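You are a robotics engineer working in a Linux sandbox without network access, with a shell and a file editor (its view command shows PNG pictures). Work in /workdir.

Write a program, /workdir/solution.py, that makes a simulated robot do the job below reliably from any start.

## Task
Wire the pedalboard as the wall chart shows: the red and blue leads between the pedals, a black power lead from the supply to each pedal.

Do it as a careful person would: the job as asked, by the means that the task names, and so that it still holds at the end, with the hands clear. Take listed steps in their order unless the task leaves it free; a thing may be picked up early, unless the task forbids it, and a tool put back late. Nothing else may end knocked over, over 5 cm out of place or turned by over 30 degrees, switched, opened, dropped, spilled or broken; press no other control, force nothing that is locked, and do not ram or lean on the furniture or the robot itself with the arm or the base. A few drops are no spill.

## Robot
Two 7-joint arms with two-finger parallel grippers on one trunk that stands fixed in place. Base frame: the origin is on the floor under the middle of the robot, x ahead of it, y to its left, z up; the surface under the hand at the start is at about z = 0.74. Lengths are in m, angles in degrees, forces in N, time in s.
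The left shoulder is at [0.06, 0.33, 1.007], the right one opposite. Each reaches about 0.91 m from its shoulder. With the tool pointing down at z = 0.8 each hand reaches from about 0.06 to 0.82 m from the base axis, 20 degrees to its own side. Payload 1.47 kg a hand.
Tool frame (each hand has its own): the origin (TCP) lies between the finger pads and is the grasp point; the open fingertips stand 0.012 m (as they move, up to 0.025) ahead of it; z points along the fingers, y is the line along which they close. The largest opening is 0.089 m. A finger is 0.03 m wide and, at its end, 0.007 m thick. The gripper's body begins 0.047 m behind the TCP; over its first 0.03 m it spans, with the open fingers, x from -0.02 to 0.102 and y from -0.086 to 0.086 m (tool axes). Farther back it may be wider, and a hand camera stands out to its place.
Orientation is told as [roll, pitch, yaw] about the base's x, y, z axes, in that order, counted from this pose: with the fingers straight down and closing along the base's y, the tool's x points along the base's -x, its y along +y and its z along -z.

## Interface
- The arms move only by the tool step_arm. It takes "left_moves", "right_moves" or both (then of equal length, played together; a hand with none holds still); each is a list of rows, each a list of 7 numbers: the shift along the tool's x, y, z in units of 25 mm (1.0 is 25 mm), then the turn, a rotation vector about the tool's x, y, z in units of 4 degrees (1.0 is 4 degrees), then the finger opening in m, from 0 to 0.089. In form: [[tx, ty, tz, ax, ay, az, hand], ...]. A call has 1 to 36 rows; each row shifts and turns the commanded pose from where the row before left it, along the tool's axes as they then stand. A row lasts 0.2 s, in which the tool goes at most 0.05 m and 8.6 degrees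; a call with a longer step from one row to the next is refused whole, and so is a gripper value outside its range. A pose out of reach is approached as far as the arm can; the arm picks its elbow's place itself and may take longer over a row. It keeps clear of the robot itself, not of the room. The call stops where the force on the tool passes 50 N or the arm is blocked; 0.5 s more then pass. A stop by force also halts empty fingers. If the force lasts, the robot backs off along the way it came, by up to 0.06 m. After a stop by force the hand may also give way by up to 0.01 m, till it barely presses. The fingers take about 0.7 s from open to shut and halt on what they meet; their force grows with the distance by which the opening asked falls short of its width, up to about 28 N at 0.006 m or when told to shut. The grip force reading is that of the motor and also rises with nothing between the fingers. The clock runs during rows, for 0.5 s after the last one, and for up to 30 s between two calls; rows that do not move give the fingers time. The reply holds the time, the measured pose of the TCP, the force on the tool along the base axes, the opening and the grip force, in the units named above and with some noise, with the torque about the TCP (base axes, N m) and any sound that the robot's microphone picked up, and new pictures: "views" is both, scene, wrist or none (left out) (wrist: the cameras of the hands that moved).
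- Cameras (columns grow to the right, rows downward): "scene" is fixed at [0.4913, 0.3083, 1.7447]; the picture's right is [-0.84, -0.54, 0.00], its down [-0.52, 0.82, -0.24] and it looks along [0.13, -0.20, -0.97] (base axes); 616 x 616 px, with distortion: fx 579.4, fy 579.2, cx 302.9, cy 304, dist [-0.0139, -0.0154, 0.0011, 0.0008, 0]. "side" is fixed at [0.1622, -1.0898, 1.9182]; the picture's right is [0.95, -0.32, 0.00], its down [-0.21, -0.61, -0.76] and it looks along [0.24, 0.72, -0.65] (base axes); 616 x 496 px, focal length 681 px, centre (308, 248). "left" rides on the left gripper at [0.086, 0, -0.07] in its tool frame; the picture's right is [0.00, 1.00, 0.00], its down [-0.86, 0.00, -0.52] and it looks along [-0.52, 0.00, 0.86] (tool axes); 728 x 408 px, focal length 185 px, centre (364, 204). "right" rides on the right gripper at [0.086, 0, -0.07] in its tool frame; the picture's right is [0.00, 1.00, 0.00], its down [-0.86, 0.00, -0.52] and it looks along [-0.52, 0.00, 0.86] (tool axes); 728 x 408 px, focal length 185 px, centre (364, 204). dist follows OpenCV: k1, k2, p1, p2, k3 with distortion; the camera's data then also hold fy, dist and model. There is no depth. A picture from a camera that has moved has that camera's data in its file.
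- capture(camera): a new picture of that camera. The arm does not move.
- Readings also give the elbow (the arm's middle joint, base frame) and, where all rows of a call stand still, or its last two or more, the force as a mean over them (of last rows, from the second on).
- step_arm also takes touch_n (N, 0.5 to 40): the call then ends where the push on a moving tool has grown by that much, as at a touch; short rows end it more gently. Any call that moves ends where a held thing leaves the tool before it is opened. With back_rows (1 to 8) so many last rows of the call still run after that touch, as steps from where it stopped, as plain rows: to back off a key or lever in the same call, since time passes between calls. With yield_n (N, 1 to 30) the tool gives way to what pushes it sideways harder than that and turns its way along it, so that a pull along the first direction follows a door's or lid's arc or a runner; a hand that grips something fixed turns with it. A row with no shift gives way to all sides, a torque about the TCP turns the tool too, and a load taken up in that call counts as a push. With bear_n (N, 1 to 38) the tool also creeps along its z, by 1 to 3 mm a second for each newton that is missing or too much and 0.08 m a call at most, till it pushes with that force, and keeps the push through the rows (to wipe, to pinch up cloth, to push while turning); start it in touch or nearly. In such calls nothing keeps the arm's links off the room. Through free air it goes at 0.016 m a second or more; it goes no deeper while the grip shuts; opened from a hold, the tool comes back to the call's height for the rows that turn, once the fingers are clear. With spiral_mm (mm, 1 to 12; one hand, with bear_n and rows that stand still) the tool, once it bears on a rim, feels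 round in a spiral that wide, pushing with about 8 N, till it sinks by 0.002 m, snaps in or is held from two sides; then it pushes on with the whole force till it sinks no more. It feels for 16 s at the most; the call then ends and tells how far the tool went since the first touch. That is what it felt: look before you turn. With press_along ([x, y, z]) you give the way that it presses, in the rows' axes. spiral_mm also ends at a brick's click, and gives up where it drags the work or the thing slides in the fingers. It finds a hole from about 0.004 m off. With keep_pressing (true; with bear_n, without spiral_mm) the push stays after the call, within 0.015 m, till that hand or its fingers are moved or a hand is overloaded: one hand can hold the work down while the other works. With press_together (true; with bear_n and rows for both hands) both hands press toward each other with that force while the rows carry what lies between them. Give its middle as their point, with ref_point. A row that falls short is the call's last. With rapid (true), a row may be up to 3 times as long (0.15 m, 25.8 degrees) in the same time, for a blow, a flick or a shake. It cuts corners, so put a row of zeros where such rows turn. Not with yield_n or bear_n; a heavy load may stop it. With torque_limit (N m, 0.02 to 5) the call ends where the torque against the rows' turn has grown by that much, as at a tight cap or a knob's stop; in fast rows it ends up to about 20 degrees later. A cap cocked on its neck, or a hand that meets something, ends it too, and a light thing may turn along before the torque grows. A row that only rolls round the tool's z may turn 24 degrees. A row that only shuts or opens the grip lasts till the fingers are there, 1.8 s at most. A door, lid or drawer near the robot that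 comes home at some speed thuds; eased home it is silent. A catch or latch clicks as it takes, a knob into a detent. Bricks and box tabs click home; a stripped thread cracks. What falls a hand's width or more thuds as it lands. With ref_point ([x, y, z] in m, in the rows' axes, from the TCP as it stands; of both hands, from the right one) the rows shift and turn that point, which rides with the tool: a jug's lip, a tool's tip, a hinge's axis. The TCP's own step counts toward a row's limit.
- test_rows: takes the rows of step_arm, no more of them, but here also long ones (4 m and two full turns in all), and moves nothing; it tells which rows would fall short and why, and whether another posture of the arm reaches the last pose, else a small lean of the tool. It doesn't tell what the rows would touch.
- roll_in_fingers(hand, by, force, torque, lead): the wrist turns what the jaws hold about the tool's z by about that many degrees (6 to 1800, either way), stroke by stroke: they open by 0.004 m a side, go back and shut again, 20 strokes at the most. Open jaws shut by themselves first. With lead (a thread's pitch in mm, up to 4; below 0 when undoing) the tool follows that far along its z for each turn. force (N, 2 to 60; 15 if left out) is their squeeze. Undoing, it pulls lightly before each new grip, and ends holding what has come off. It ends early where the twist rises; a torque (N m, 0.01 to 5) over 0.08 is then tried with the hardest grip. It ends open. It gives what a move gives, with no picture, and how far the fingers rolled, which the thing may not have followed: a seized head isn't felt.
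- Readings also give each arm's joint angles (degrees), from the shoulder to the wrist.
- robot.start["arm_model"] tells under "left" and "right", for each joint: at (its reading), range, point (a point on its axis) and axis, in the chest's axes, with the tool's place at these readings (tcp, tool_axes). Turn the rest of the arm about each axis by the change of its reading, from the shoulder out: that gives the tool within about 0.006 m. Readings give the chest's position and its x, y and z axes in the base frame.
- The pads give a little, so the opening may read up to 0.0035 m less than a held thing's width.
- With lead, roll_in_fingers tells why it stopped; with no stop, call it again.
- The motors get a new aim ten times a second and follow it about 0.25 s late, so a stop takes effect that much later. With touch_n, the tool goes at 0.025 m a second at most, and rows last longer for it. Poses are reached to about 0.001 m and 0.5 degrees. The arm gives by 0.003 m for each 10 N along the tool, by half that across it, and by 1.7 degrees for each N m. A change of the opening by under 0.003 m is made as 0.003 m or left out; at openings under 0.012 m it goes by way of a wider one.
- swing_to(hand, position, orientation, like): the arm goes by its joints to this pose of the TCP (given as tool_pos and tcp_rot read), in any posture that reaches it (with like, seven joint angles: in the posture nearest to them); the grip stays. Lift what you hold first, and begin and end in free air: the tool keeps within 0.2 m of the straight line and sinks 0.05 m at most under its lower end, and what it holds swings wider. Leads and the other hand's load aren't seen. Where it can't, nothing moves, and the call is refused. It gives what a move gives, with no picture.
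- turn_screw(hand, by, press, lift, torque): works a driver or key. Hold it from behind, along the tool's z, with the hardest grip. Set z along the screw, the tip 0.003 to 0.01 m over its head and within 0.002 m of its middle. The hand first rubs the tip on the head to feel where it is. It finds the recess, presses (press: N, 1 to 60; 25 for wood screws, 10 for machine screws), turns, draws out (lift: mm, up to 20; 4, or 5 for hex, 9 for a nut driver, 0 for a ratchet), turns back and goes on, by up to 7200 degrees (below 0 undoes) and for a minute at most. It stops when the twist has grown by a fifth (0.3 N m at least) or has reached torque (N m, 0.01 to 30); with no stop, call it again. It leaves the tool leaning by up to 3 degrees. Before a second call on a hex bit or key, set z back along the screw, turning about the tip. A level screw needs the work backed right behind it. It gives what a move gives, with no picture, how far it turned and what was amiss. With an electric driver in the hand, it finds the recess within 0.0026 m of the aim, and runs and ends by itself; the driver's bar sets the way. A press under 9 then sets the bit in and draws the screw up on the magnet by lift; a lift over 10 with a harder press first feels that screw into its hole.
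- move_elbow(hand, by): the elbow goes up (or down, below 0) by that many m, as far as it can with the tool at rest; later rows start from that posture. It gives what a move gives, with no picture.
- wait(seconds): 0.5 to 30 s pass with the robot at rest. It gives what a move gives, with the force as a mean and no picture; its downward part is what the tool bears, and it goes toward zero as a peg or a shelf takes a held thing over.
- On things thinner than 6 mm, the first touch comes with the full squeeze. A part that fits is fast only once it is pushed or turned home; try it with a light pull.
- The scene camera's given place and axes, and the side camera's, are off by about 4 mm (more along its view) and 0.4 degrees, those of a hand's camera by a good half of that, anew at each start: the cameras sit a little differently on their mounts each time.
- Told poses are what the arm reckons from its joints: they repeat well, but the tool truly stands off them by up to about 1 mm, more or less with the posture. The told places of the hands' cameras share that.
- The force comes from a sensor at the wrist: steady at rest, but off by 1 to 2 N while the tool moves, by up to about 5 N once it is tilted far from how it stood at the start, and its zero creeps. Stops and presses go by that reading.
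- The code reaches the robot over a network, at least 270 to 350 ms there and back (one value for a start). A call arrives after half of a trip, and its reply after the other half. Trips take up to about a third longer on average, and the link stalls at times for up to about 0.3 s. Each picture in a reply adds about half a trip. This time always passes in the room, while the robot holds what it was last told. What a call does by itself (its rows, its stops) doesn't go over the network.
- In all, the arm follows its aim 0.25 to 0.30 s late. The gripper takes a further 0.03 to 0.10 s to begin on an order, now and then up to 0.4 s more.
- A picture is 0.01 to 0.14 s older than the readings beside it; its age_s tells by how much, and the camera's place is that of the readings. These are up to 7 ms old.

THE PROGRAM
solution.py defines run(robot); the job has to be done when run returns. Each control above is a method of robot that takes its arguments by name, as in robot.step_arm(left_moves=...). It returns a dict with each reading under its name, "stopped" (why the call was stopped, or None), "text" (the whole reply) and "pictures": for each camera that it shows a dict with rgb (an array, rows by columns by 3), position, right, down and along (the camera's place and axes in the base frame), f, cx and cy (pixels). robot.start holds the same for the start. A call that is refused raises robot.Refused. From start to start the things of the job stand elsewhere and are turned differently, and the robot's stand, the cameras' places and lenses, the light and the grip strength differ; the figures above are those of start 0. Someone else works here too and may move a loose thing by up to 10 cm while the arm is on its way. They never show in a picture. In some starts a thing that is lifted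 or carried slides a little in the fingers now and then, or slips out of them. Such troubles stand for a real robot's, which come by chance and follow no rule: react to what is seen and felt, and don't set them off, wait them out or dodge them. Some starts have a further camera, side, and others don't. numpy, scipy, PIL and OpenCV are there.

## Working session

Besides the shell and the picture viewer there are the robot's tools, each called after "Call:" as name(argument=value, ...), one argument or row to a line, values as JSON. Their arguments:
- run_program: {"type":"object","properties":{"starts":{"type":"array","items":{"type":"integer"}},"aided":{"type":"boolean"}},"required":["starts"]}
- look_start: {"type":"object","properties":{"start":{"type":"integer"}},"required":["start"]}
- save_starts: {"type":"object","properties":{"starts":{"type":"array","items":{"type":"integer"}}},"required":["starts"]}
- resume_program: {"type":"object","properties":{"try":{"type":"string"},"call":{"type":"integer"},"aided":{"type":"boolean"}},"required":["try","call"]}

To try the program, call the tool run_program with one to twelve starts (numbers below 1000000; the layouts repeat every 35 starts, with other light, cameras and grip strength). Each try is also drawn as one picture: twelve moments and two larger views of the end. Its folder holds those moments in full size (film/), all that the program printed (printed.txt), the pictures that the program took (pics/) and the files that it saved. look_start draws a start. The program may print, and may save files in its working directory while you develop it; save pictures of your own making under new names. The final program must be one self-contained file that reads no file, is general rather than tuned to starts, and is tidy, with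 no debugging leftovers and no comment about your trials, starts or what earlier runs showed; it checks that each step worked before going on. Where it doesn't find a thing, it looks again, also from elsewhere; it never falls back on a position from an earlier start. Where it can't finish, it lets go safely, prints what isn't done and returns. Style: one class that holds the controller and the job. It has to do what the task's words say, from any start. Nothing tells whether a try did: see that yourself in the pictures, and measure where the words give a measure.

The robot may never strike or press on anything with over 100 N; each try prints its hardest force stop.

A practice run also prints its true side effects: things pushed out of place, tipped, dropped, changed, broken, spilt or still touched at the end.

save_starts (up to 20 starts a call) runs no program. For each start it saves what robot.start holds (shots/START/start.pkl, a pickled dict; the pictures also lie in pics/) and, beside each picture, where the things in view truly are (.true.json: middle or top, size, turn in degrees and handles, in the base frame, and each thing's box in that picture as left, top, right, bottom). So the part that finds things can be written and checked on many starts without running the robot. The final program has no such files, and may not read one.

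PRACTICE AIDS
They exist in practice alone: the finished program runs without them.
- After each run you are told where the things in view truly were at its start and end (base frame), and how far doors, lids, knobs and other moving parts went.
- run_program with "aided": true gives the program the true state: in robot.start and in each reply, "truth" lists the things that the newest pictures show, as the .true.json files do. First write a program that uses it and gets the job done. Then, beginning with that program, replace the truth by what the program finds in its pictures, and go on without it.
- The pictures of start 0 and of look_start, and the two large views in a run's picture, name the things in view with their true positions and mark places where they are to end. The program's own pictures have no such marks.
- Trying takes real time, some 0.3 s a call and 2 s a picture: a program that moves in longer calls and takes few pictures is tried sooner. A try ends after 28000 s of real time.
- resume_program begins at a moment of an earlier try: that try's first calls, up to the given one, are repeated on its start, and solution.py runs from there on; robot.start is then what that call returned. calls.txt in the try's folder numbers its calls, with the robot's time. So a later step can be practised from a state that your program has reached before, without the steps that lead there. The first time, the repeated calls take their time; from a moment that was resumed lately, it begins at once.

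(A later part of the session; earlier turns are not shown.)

Call:
run_program(
  starts=[701,702,705,708,711,714,717,720,723,726,729,732],
)

```text
start 701: the program ran to its end; ended at 726 s after 293 calls; force stops 0; side effects: none; picture: runs/047_start701/film.png
truly, at the start (base frame, m): red patch lead middle [0.564, 0.319, 0.744]; red patch plug middle [0.57, 0.427, 0.747], turned -5.0 degrees; red patch plug middle [0.558, 0.211, 0.747], turned -9.0 degrees; blue patch lead middle [0.569, -0.058, 0.744]; blue patch plug middle [0.569, 0.05, 0.747], turned -2.0 degrees; blue patch plug middle [0.569, -0.166, 0.747], turned -5.0 degrees; power lead middle [0.544, 0.17, 0.742]; power plug middle [0.529, 0.425, 0.746], turned 3.0 degrees; power plug middle [0.555, -0.085, 0.746], turned -177.0 degrees; power lead middle [0.442, 0.1, 0.742]; power plug middle [0.453, 0.355, 0.746], turned -3.0 degrees; power plug middle [0.428, -0.156, 0.746], turned 177.0 degrees; power lead middle [0.383, 0.07, 0.742]; power plug middle [0.374, 0.325, 0.746], turned 2.0 degrees; power plug middle [0.389, -0.186, 0.746], turned -178.0 degrees; polishing cloth middle [0.547, -0.315, 0.752], its own corners [[0.498, -0.215, 0.742], [0.442, -0.39, 0.741], [0.646, -0.408, 0.741], [0.639, -0.222, 0.741]], 44% lying open
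truly, at the end (base frame, m): red patch lead middle [0.544, 0.265, 0.777]; red patch plug middle [0.611, 0.245, 0.782], turned 90.0 degrees; red patch plug middle [0.61, 0.297, 0.782], turned -97.0 degrees; blue patch lead middle [0.545, 0.147, 0.777]; blue patch plug middle [0.611, 0.179, 0.782], turned -88.0 degrees; blue patch plug middle [0.612, 0.127, 0.782], turned -89.0 degrees; power lead middle [0.525, 0.132, 0.755]; power plug middle [0.602, 0.33, 0.782], turned -87.0 degrees; power plug middle [0.605, -0.064, 0.782], turned 126.0 degrees; power lead middle [0.483, 0.083, 0.757]; power plug middle [0.603, 0.212, 0.782], turned -86.0 degrees; power plug middle [0.605, -0.03, 0.782], turned 110.0 degrees; power lead middle [0.474, 0.035, 0.758]; power plug middle [0.604, 0.094, 0.782], turned -81.0 degrees; power plug middle [0.605, 0.004, 0.782], turned 125.0 degrees; polishing cloth middle [0.547, -0.315, 0.752], its own corners [[0.498, -0.215, 0.742], [0.442, -0.39, 0.741], [0.646, -0.408, 0.741], [0.639, -0.222, 0.741]], 44% lying open
All ten plugs are home.

start 702: the program ran to its end; ended at 776 s after 318 calls; force stops 0; side effects: none; picture: runs/047_start702/film.png
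truly, at the start (base frame, m): red patch lead middle [0.497, 0.33, 0.744]; red patch plug middle [0.497, 0.438, 0.747], turned -2.0 degrees; red patch plug middle [0.497, 0.222, 0.747], turned -5.0 degrees; blue patch lead middle [0.477, 0.023, 0.744]; blue patch plug middle [0.463, 0.13, 0.747], turned 5.0 degrees; blue patch plug middle [0.491, -0.084, 0.747], turned 2.0 degrees; power lead middle [0.437, 0.176, 0.742]; power plug middle [0.419, 0.431, 0.746], turned 4.0 degrees; power plug middle [0.452, -0.08, 0.746], turned -176.0 degrees; power lead middle [0.383, 0.204, 0.742]; power plug middle [0.379, 0.459, 0.746], turned 1.0 degrees; power plug middle [0.385, -0.052, 0.746], turned -179.0 degrees; power lead middle [0.32, 0.179, 0.742]; power plug middle [0.31, 0.434, 0.746], turned 2.0 degrees; power plug middle [0.327, -0.077, 0.746], turned -178.0 degrees; polishing cloth middle [0.498, -0.265, 0.752], its own corners [[0.448, -0.165, 0.742], [0.392, -0.34, 0.741], [0.596, -0.358, 0.741], [0.589, -0.172, 0.741]], 44% lying open
truly, at the end (base frame, m): red patch lead middle [0.48, 0.302, 0.777]; red patch plug middle [0.545, 0.276, 0.782], turned 86.0 degrees; red patch plug middle [0.548, 0.328, 0.782], turned 87.0 degrees; blue patch lead middle [0.471, 0.184, 0.777]; blue patch plug middle [0.54, 0.21, 0.782], turned -67.0 degrees; blue patch plug middle [0.536, 0.158, 0.782], turned -95.0 degrees; power lead middle [0.45, 0.169, 0.757]; power plug middle [0.543, 0.361, 0.782], turned -91.0 degrees; power plug middle [0.514, -0.031, 0.782], turned 88.0 degrees; power lead middle [0.404, 0.125, 0.757]; power plug middle [0.534, 0.244, 0.782], turned -92.0 degrees; power plug middle [0.516, 0.002, 0.782], turned -98.0 degrees; power lead middle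 [0.391, 0.079, 0.758]; power plug middle [0.525, 0.126, 0.782], turned -89.0 degrees; power plug middle [0.519, 0.036, 0.782], turned -108.0 degrees; pedalboard middle [0.605, 0.176, 0.778], turned -94.0 degrees
Setback: the plug did not snap into compressor IN
All ten plugs are home.

start 705: the program ran to its end; ended at 713 s after 285 calls; force stops 0; side effects: none; picture: runs/047_start705/film.png
truly, at the start (base frame, m): red patch lead middle [0.59, 0.307, 0.744]; red patch plug middle [0.598, 0.415, 0.747], turned -6.0 degrees; red patch plug middle [0.583, 0.199, 0.747], turned -9.0 degrees; blue patch lead middle [0.586, -0.026, 0.744]; blue patch plug middle [0.59, 0.082, 0.747], turned -4.0 degrees; blue patch plug middle [0.583, -0.134, 0.747], turned -7.0 degrees; power lead middle [0.53, 0.118, 0.742]; power plug middle [0.526, 0.373, 0.746], turned 1.0 degrees; power plug middle [0.533, -0.138, 0.746], turned -179.0 degrees; power lead middle [0.494, 0.116, 0.742]; power plug middle [0.491, 0.372, 0.746], turned 0.0 degrees; power plug middle [0.493, -0.14, 0.746], turned -180.0 degrees; power lead middle [0.44, 0.179, 0.742]; power plug middle [0.438, 0.434, 0.746], turned 0.0 degrees; power plug middle [0.438, -0.077, 0.746], turned 180.0 degrees; polishing cloth middle [0.598, -0.315, 0.752], its own corners [[0.548, -0.215, 0.742], [0.492, -0.389, 0.741], [0.696, -0.408, 0.741], [0.689, -0.222, 0.741]], 44% lying open
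truly, at the end (base frame, m): red patch lead middle [0.59, 0.286, 0.777]; red patch plug middle [0.656, 0.265, 0.782], turned 90.0 degrees; red patch plug middle [0.656, 0.318, 0.782], turned 175.0 degrees; blue patch lead middle [0.59, 0.168, 0.777]; blue patch plug middle [0.657, 0.2, 0.782], turned -46.0 degrees; blue patch plug middle [0.657, 0.147, 0.782], turned -90.0 degrees; power lead middle [0.569, 0.152, 0.757]; power plug middle [0.648, 0.35, 0.782], turned -87.0 degrees; power plug middle [0.649, -0.043, 0.782], turned -93.0 degrees; power lead middle [0.527, 0.104, 0.758]; power plug middle [0.648, 0.233, 0.782], turned -88.0 degrees; power plug middle [0.649, -0.009, 0.782], turned -98.0 degrees; power lead middle [0.518, 0.058, 0.759]; power plug middle [0.649, 0.114, 0.782], turned -83.0 degrees; power plug middle [0.649, 0.024, 0.782], turned -84.0 degrees; polishing cloth middle [0.598, -0.315, 0.752], its own corners [[0.548, -0.215, 0.742], [0.492, -0.389, 0.741], [0.696, -0.408, 0.741], [0.689, -0.222, 0.741]], 44% lying open
All ten plugs are home.

start 708: the program ran to its end; ended at 800 s after 305 calls; force stops 0; side effects: none; picture: runs/047_start708/film.png
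truly, at the start (base frame, m): red patch lead middle [0.486, 0.32, 0.744]; red patch plug middle [0.475, 0.428, 0.747], turned 3.0 degrees; red patch plug middle [0.496, 0.213, 0.747], turned 0.0 degrees; blue patch lead middle [0.467, -0.032, 0.744]; blue patch plug middle [0.467, 0.076, 0.747], turned -2.0 degrees; blue patch plug middle [0.468, -0.14, 0.747], turned -6.0 degrees; power lead middle [0.479, 0.068, 0.742]; power plug middle [0.443, 0.321, 0.746], turned 8.0 degrees; power plug middle [0.512, -0.186, 0.746], turned -172.0 degrees; power lead middle [0.411, 0.1, 0.742]; power plug middle [0.405, 0.356, 0.746], turned 1.0 degrees; power plug middle [0.414, -0.156, 0.746], turned -179.0 degrees; power lead middle [0.339, 0.105, 0.742]; power plug middle [0.367, 0.359, 0.746], turned -7.0 degrees; power plug middle [0.309, -0.149, 0.746], turned 173.0 degrees; pedalboard middle [0.601, 0.134, 0.778], turned -89.0 degrees
truly, at the end (base frame, m): red patch lead middle [0.466, 0.248, 0.776]; red patch plug middle [0.533, 0.228, 0.782], turned 91.0 degrees; red patch plug middle [0.532, 0.28, 0.782], turned 94.0 degrees; blue patch lead middle [0.468, 0.13, 0.777]; blue patch plug middle [0.534, 0.162, 0.782], turned -83.0 degrees; blue patch plug middle [0.535, 0.11, 0.782], turned -89.0 degrees; power lead middle [0.449, 0.114, 0.757]; power plug middle [0.523, 0.313, 0.782], turned -88.0 degrees; power plug middle [0.529, -0.081, 0.782], turned 97.0 degrees; power lead middle [0.406, 0.065, 0.757]; power plug middle [0.525, 0.195, 0.782], turned -86.0 degrees; power plug middle [0.529, -0.047, 0.782], turned 96.0 degrees; power lead middle [0.396, 0.025, 0.758]; power plug middle [0.527, 0.077, 0.781], turned -76.0 degrees; power plug middle [0.528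, -0.013, 0.782], turned 104.0 degrees; polishing cloth middle [0.497, -0.315, 0.752], its own corners [[0.448, -0.215, 0.742], [0.392, -0.39, 0.741], [0.596, -0.408, 0.741], [0.589, -0.222, 0.741]], 44% lying open
Setback: the fingers landed on something beside the black plug
All ten plugs are home.

start 711: the program ran to its end; ended at 844 s after 331 calls; force stops 0; side effects: none; picture: runs/047_start711/film.png
truly, at the start (base frame, m): red patch lead middle [0.562, 0.264, 0.744]; red patch plug middle [0.567, 0.372, 0.747], turned -4.0 degrees; red patch plug middle [0.558, 0.156, 0.747], turned -8.0 degrees; blue patch lead middle [0.582, -0.042, 0.744]; blue patch plug middle [0.582, 0.066, 0.747], turned -2.0 degrees; blue patch plug middle [0.582, -0.15, 0.747], turned -6.0 degrees; power lead middle [0.579, 0.161, 0.742]; power plug middle [0.61, 0.414, 0.746], turned -7.0 degrees; power plug middle [0.545, -0.093, 0.746], turned 173.0 degrees; power lead middle [0.471, 0.048, 0.742]; power plug middle [0.459, 0.304, 0.746], turned 2.0 degrees; power plug middle [0.48, -0.207, 0.746], turned -178.0 degrees; power lead middle [0.393, 0.141, 0.742]; power plug middle [0.393, 0.397, 0.746], turned 0.0 degrees; power plug middle [0.391, -0.115, 0.746], turned 180.0 degrees
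truly, at the end (base frame, m): red patch lead middle [0.595, 0.232, 0.777]; red patch plug middle [0.658, 0.203, 0.782], turned -96.0 degrees; red patch plug middle [0.665, 0.255, 0.782], turned -98.0 degrees; blue patch lead middle [0.581, 0.114, 0.777]; blue patch plug middle [0.651, 0.138, 0.782], turned -95.0 degrees; blue patch plug middle [0.644, 0.085, 0.782], turned -97.0 degrees; power lead middle [0.558, 0.101, 0.756]; power plug middle [0.66, 0.288, 0.782], turned -95.0 degrees; power plug middle [0.614, -0.103, 0.782], turned -98.0 degrees; power lead middle [0.511, 0.059, 0.757]; power plug middle [0.646, 0.171, 0.782], turned -95.0 degrees; power plug middle [0.618, -0.069, 0.782], turned 87.0 degrees; power lead middle [0.496, 0.015, 0.759]; power plug middle [0.632, 0.054, 0.782], turned -94.0 degrees; power plug middle [0.622, -0.035, 0.782], turned -99.0 degrees; polishing cloth middle [0.597, -0.315, 0.752], its own corners [[0.548, -0.215, 0.742], [0.492, -0.39, 0.741], [0.696, -0.408, 0.741], [0.689, -0.222, 0.741]], 44% lying open
Setback: the black plug is no longer there
All ten plugs are home.

start 714: the program ran to its end; ended at 733 s after 289 calls; force stops 0; side effects: none; picture: runs/047_start714/film.png
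truly, at the start (base frame, m): red patch lead middle [0.597, 0.269, 0.744]; red patch plug middle [0.583, 0.376, 0.747], turned 5.0 degrees; red patch plug middle [0.61, 0.162, 0.747], turned 2.0 degrees; blue patch lead middle [0.599, -0.036, 0.744]; blue patch plug middle [0.612, 0.072, 0.747], turned -9.0 degrees; blue patch plug middle [0.587, -0.143, 0.747], turned -13.0 degrees; power lead middle [0.506, 0.07, 0.742]; power plug middle [0.518, 0.325, 0.746], turned -3.0 degrees; power plug middle [0.49, -0.185, 0.746], turned 176.0 degrees; power lead middle [0.484, 0.142, 0.745]; power plug middle [0.475, 0.395, 0.746], turned 1.0 degrees; power plug middle [0.573, -0.084, 0.746], turned -133.0 degrees; power lead middle [0.424, 0.069, 0.742]; power plug middle [0.397, 0.323, 0.746], turned 6.0 degrees; power plug middle [0.448, -0.186, 0.746], turned -174.0 degrees
truly, at the end (base frame, m): red patch lead middle [0.582, 0.199, 0.777]; red patch plug middle [0.65, 0.184, 0.782], turned 93.0 degrees; red patch plug middle [0.646, 0.236, 0.782], turned -88.0 degrees; blue patch lead middle [0.593, 0.081, 0.777]; blue patch plug middle [0.656, 0.118, 0.782], turned -83.0 degrees; blue patch plug middle [0.661, 0.066, 0.782], turned -85.0 degrees; power lead middle [0.535, 0.014, 0.758]; power plug middle [0.645, 0.15, 0.782], turned -83.0 degrees; power plug middle [0.667, -0.091, 0.782], turned -93.0 degrees; power lead middle [0.576, 0.066, 0.759]; power plug middle [0.635, 0.268, 0.782], turned 97.0 degrees; power plug middle [0.67, -0.124, 0.782], turned 92.0 degrees; power lead middle [0.53, -0.031, 0.758]; power plug middle [0.656, 0.033, 0.781], turned -78.0 degrees; power plug middle [0.664, -0.057, 0.782], turned -84.0 degrees; polishing cloth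 middle [0.598, -0.315, 0.752], its own corners [[0.548, -0.215, 0.742], [0.492, -0.389, 0.741], [0.696, -0.408, 0.741], [0.689, -0.222, 0.741]], 44% lying open
All ten plugs are home.

start 717: the program ran to its end; ended at 791 s after 327 calls; force stops 0; side effects: none; picture: runs/047_start717/film.png
truly, at the start (base frame, m): red patch lead middle [0.657, 0.158, 0.748]; red patch plug middle [0.676, 0.264, 0.747], turned -11.0 degrees; red patch plug middle [0.628, 0.054, 0.747], turned 165.0 degrees; blue patch lead middle [0.577, 0.002, 0.744]; blue patch plug middle [0.587, 0.109, 0.747], turned -8.0 degrees; blue patch plug middle [0.567, -0.106, 0.747], turned -10.0 degrees; power lead middle [0.601, 0.142, 0.742]; power plug middle [0.585, 0.397, 0.746], turned 3.0 degrees; power plug middle [0.615, -0.114, 0.746], turned -177.0 degrees; power lead middle [0.449, 0.107, 0.742]; power plug middle [0.493, 0.357, 0.746], turned -10.0 degrees; power plug middle [0.404, -0.144, 0.746], turned 170.0 degrees; power lead middle [0.455, 0.018, 0.743]; power plug middle [0.432, 0.27, 0.746], turned -8.0 degrees; power plug middle [0.477, -0.236, 0.746], turned -175.0 degrees; pedalboard middle [0.748, 0.163, 0.778], turned -91.0 degrees
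truly, at the end (base frame, m): red patch lead middle [0.639, 0.291, 0.78]; red patch plug middle [0.703, 0.261, 0.782], turned -94.0 degrees; red patch plug middle [0.707, 0.313, 0.782], turned -95.0 degrees; blue patch lead middle [0.63, 0.169, 0.777]; blue patch plug middle [0.698, 0.196, 0.782], turned -90.0 degrees; blue patch plug middle [0.694, 0.143, 0.782], turned -95.0 degrees; power lead middle [0.608, 0.155, 0.757]; power plug middle [0.702, 0.346, 0.782], turned -92.0 degrees; power plug middle [0.672, -0.046, 0.782], turned 121.0 degrees; power lead middle [0.549, 0.065, 0.758]; power plug middle [0.684, 0.111, 0.782], turned -88.0 degrees; power plug middle [0.677, 0.022, 0.782], turned -95.0 degrees; power lead middle [0.562, 0.11, 0.757]; power plug middle [0.693, 0.229, 0.782], turned -90.0 degrees; power plug middle [0.674, -0.012, 0.782], turned -96.0 degrees; polishing cloth middle [0.597, -0.315, 0.752], its own corners [[0.548, -0.215, 0.742], [0.492, -0.39, 0.741], [0.696, -0.408, 0.741], [0.689, -0.222, 0.741]], 44% lying open
Setback: the plug did not snap into tuner OUT
All ten plugs are home.

start 720: the program ran to its end; ended at 709 s after 289 calls; force stops 0; side effects: none; picture: runs/047_start720/film.png
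truly, at the start (base frame, m): red patch lead middle [0.559, 0.267, 0.744]; red patch plug middle [0.562, 0.375, 0.747], turned -4.0 degrees; red patch plug middle [0.556, 0.159, 0.747], turned -7.0 degrees; blue patch lead middle [0.529, -0.076, 0.744]; blue patch plug middle [0.52, 0.032, 0.747], turned 2.0 degrees; blue patch plug middle [0.537, -0.184, 0.747], turned -1.0 degrees; power lead middle [0.507, 0.17, 0.742]; power plug middle [0.527, 0.425, 0.746], turned -5.0 degrees; power plug middle [0.485, -0.085, 0.746], turned 175.0 degrees; power lead middle [0.432, 0.141, 0.742]; power plug middle [0.43, 0.396, 0.746], turned 0.0 degrees; power plug middle [0.432, -0.115, 0.746], turned -180.0 degrees; power lead middle [0.37, 0.061, 0.742]; power plug middle [0.359, 0.317, 0.746], turned 2.0 degrees; power plug middle [0.378, -0.194, 0.746], turned -178.0 degrees; polishing cloth middle [0.548, -0.315, 0.752], its own corners [[0.498, -0.215, 0.742], [0.442, -0.389, 0.741], [0.646, -0.408, 0.741], [0.639, -0.222, 0.741]], 44% lying open
truly, at the end (base frame, m): red patch lead middle [0.526, 0.221, 0.777]; red patch plug middle [0.591, 0.198, 0.782], turned 89.0 degrees; red patch plug middle [0.593, 0.25, 0.782], turned 89.0 degrees; blue patch lead middle [0.522, 0.103, 0.777]; blue patch plug middle [0.59, 0.132, 0.782], turned 80.0 degrees; blue patch plug middle [0.588, 0.08, 0.782], turned -93.0 degrees; power lead middle [0.502, 0.088, 0.756]; power plug middle [0.586, 0.283, 0.782], turned -84.0 degrees; power plug middle [0.575, -0.11, 0.782], turned 112.0 degrees; power lead middle [0.457, 0.043, 0.758]; power plug middle [0.582, 0.165, 0.782], turned -91.0 degrees; power plug middle [0.576, -0.077, 0.782], turned -94.0 degrees; power lead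 middle [0.447, -0.005, 0.759]; power plug middle [0.579, 0.047, 0.782], turned -88.0 degrees; power plug middle [0.577, -0.043, 0.782], turned -160.0 degrees; polishing cloth middle [0.548, -0.315, 0.752], its own corners [[0.498, -0.215, 0.742], [0.442, -0.389, 0.741], [0.646, -0.408, 0.741], [0.639, -0.222, 0.741]], 44% lying open
All ten plugs are home.

start 723: the program ran to its end; ended at 895 s after 351 calls; force stops 0; side effects: none; picture: runs/047_start723/film.png
truly, at the start (base frame, m): red patch lead middle [0.576, 0.289, 0.744]; red patch plug middle [0.567, 0.396, 0.747], turned 2.0 degrees; red patch plug middle [0.585, 0.181, 0.747], turned 0.0 degrees; blue patch lead middle [0.567, -0.072, 0.744]; blue patch plug middle [0.551, 0.035, 0.747], turned 6.0 degrees; blue patch plug middle [0.582, -0.179, 0.747], turned 3.0 degrees; power lead middle [0.52, 0.062, 0.742]; power plug middle [0.545, 0.317, 0.746], turned -6.0 degrees; power plug middle [0.492, -0.192, 0.746], turned 174.0 degrees; power lead middle [0.461, 0.18, 0.742]; power plug middle [0.438, 0.435, 0.746], turned 5.0 degrees; power plug middle [0.482, -0.075, 0.746], turned -175.0 degrees; power lead middle [0.437, 0.079, 0.742]; power plug middle [0.399, 0.327, 0.746], turned 21.0 degrees; power plug middle [0.434, -0.176, 0.746], turned 178.0 degrees; pedalboard middle [0.713, 0.161, 0.778], turned -87.0 degrees
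truly, at the end (base frame, m): red patch lead middle [0.578, 0.271, 0.777]; red patch plug middle [0.646, 0.252, 0.782], turned 93.0 degrees; red patch plug middle [0.643, 0.305, 0.782], turned 137.0 degrees; blue patch lead middle [0.584, 0.152, 0.777]; blue patch plug middle [0.649, 0.187, 0.782], turned -84.0 degrees; blue patch plug middle [0.652, 0.134, 0.782], turned -87.0 degrees; power lead middle [0.564, 0.136, 0.757]; power plug middle [0.633, 0.337, 0.782], turned -78.0 degrees; power plug middle [0.654, -0.056, 0.782], turned -95.0 degrees; power lead middle [0.525, 0.084, 0.757]; power plug middle [0.639, 0.219, 0.782], turned -85.0 degrees; power plug middle [0.652, -0.022, 0.782], turned 121.0 degrees; power lead middle [0.518, 0.037, 0.758]; power plug middle [0.645, 0.101, 0.782], turned -79.0 degrees; power plug middle [0.65, 0.011, 0.782], turned -101.0 degrees; polishing cloth middle [0.598, -0.315, 0.752], its own corners [[0.548, -0.215, 0.742], [0.492, -0.389, 0.741], [0.696, -0.408, 0.741], [0.689, -0.222, 0.741]], 44% lying open
Setback: the fingers landed on something beside the black plug
Setback: the black plug is no longer there
Setback: the black plug is no longer there
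Setback: the black plug is no longer there
All ten plugs are home.

start 726: the program ran to its end; ended at 759 s after 300 calls; force stops 0; side effects: none; picture: runs/047_start726/film.png
truly, at the start (base frame, m): red patch lead middle [0.617, 0.298, 0.744]; red patch plug middle [0.628, 0.405, 0.747], turned -8.0 degrees; red patch plug middle [0.607, 0.19, 0.747], turned -11.0 degrees; blue patch lead middle [0.629, -0.064, 0.744]; blue patch plug middle [0.628, 0.044, 0.747], turned -2.0 degrees; blue patch plug middle [0.63, -0.172, 0.747], turned -5.0 degrees; power lead middle [0.58, 0.08, 0.742]; power plug middle [0.567, 0.336, 0.746], turned 2.0 degrees; power plug middle [0.59, -0.175, 0.746], turned -178.0 degrees; power lead middle [0.536, 0.18, 0.742]; power plug middle [0.509, 0.434, 0.746], turned 6.0 degrees; power plug middle [0.561, -0.074, 0.746], turned -174.0 degrees; power lead middle [0.479, 0.056, 0.742]; power plug middle [0.472, 0.311, 0.746], turned 1.0 degrees; power plug middle [0.484, -0.2, 0.746], turned -179.0 degrees
truly, at the end (base frame, m): red patch lead middle [0.612, 0.264, 0.777]; red patch plug middle [0.681, 0.253, 0.782], turned 99.0 degrees; red patch plug middle [0.673, 0.305, 0.782], turned 105.0 degrees; blue patch lead middle [0.63, 0.147, 0.777]; blue patch plug middle [0.691, 0.188, 0.782], turned 88.0 degrees; blue patch plug middle [0.699, 0.137, 0.782], turned -88.0 degrees; power lead middle [0.611, 0.128, 0.757]; power plug middle [0.66, 0.336, 0.782], turned -79.0 degrees; power plug middle [0.72, -0.053, 0.781], turned -85.0 degrees; power lead middle [0.577, 0.077, 0.758]; power plug middle [0.678, 0.219, 0.782], turned -80.0 degrees; power plug middle [0.715, -0.02, 0.782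], turned -83.0 degrees; power lead middle [0.575, 0.03, 0.759]; power plug middle [0.696, 0.103, 0.782], turned -80.0 degrees; power plug middle [0.71, 0.014, 0.782], turned -81.0 degrees; polishing cloth middle [0.648, -0.315, 0.752], its own corners [[0.598, -0.215, 0.742], [0.542, -0.389, 0.741], [0.746, -0.408, 0.741], [0.739, -0.222, 0.741]], 44% lying open
All ten plugs are home.

start 729: the program ran to its end; ended at 767 s after 304 calls; force stops 0; side effects: none; picture: runs/047_start729/film.png
truly, at the start (base frame, m): red patch lead middle [0.606, 0.265, 0.744]; red patch plug middle [0.617, 0.372, 0.747], turned -8.0 degrees; red patch plug middle [0.594, 0.158, 0.747], turned -11.0 degrees; blue patch lead middle [0.609, -0.075, 0.745]; blue patch plug middle [0.564, 0.023, 0.747], turned 21.0 degrees; blue patch plug middle [0.651, -0.174, 0.747], turned -154.0 degrees; power lead middle [0.57, 0.151, 0.742]; power plug middle [0.535, 0.404, 0.746], turned 8.0 degrees; power plug middle [0.602, -0.103, 0.746], turned -171.0 degrees; power lead middle [0.528, 0.147, 0.742]; power plug middle [0.497, 0.401, 0.746], turned 7.0 degrees; power plug middle [0.556, -0.107, 0.746], turned -173.0 degrees; power lead middle [0.475, 0.081, 0.742]; power plug middle [0.45, 0.336, 0.746], turned 5.0 degrees; power plug middle [0.497, -0.174, 0.746], turned -175.0 degrees
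truly, at the end (base frame, m): red patch lead middle [0.604, 0.271, 0.777]; red patch plug middle [0.67, 0.248, 0.782], turned 89.0 degrees; red patch plug middle [0.671, 0.301, 0.782], turned -98.0 degrees; blue patch lead middle [0.602, 0.152, 0.777]; blue patch plug middle [0.669, 0.183, 0.782], turned -90.0 degrees; blue patch plug middle [0.668, 0.13, 0.782], turned -91.0 degrees; power lead middle [0.582, 0.136, 0.756]; power plug middle [0.663, 0.333, 0.782], turned -85.0 degrees; power plug middle [0.657, -0.06, 0.782], turned 91.0 degrees; power lead middle [0.538, 0.089, 0.757]; power plug middle [0.661, 0.216, 0.782], turned -86.0 degrees; power plug middle [0.657, -0.026, 0.782], turned -105.0 degrees; power lead middle [0.527, 0.044, 0.76]; power plug middle [0.658, 0.098, 0.782], turned -96.0 degrees; power plug middle [0.658, 0.008, 0.782], turned -93.0 degrees; polishing cloth middle [0.598, -0.315, 0.752], its own corners [[0.548, -0.215, 0.742], [0.492, -0.389, 0.741], [0.696, -0.408, 0.741], [0.689, -0.222, 0.741]], 44% lying open
All ten plugs are home.

start 732: the program ran to its end; ended at 784 s after 315 calls; force stops 1, the hardest at 50 N; side effects: none; picture: runs/047_start732/film.png
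truly, at the start (base frame, m): red patch lead middle [0.623, 0.279, 0.744]; red patch plug middle [0.633, 0.387, 0.747], turned -8.0 degrees; red patch plug middle [0.612, 0.172, 0.747], turned -11.0 degrees; blue patch lead middle [0.645, -0.068, 0.744]; blue patch plug middle [0.627, 0.039, 0.747], turned 7.0 degrees; blue patch plug middle [0.662, -0.174, 0.747], turned 4.0 degrees; power lead middle [0.587, 0.095, 0.742]; power plug middle [0.596, 0.35, 0.746], turned -2.0 degrees; power plug middle [0.576, -0.161, 0.746], turned 178.0 degrees; power lead middle [0.511, 0.013, 0.743]; power plug middle [0.516, 0.268, 0.746], turned -3.0 degrees; power plug middle [0.501, -0.242, 0.746], turned 179.0 degrees; power lead middle [0.52, 0.166, 0.742]; power plug middle [0.56, 0.419, 0.746], turned -9.0 degrees; power plug middle [0.481, -0.086, 0.746], turned 171.0 degrees
truly, at the end (base frame, m): red patch lead middle [0.656, 0.271, 0.778]; red patch plug middle [0.717, 0.239, 0.782], turned 80.0 degrees; red patch plug middle [0.726, 0.29, 0.782], turned -117.0 degrees; blue patch lead middle [0.635, 0.155, 0.777]; blue patch plug middle [0.706, 0.174, 0.782], turned -94.0 degrees; blue patch plug middle [0.697, 0.122, 0.782], turned -100.0 degrees; power lead middle [0.612, 0.142, 0.757]; power plug middle [0.724, 0.324, 0.782], turned -96.0 degrees; power plug middle [0.656, -0.064, 0.782], turned 99.0 degrees; power lead middle [0.563, 0.097, 0.757]; power plug middle [0.704, 0.208, 0.782], turned -96.0 degrees; power plug middle [0.662, -0.03, 0.782], turned -107.0 degrees; power lead middle [0.545, 0.062, 0.759]; power plug middle [0.683, 0.092, 0.782], turned -104.0 degrees; power plug middle [0.667, 0.003, 0.782], turned -103.0 degrees; polishing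 cloth middle [0.648, -0.315, 0.752], its own corners [[0.598, -0.215, 0.742], [0.542, -0.389, 0.741], [0.746, -0.408, 0.741], [0.739, -0.222, 0.741]], 44% lying open
All ten plugs are home.
```

```bash
cd /workdir; cp solution.py final_047.py; ls runs/047_start701; head -8 runs/047_start701/calls.txt | cut -c1-260; grep -il "leant" runs/047_start*/*.txt; grep -c move_elbow runs/047_start*/calls.txt; grep -n -i "limit" runs/047_start732/calls.txt | cut -c1-300; cat last.py
```

```text
calls.txt
film
film.png
pics
printed.txt
solution.py
1 2.9 s step_arm
2 4.9 s move_elbow
3 9.3 s swing_to
4 12.5 s swing_to
5 13.6 s swing_to
6 16.0 s step_arm
7 21.8 s step_arm
8 26.5 s swing_to
runs/047_start701/calls.txt:1
runs/047_start702/calls.txt:0
runs/047_start705/calls.txt:1
runs/047_start708/calls.txt:0
runs/047_start711/calls.txt:0
runs/047_start714/calls.txt:0
runs/047_start717/calls.txt:1
runs/047_start720/calls.txt:0
runs/047_start723/calls.txt:0
runs/047_start726/calls.txt:0
runs/047_start729/calls.txt:1
runs/047_start732/calls.txt:0
"""last.py RUN START... : the left and right wrist pictures of the last survey, cropped round the sockets"""
import sys,glob,re,cv2,numpy as np
run=int(sys.argv[1]); rows=[]
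for s in sys.argv[2:]:
    fs=sorted(glob.glob(f'runs/{run:03d}_start{s}/pics/*_left.png'),key=lambda f:int(re.findall(r'(\d+)_left',f)[0]))
    l=cv2.imread(fs[-2]); r=cv2.imread(fs[-2].replace('left','right'))
    ims=[cv2.resize(i[40:240,190:540],None,fx=1.8,fy=1.8,interpolation=cv2.INTER_CUBIC) for i in (l,r)]
    im=np.hstack(ims); im=(255*(im/255.)**0.6).astype(np.uint8)
    cv2.putText(im,s,(5,20),0,0.7,(0,255,255),2); rows.append(im)
cv2.imwrite('view/last.png',np.vstack(rows))
```

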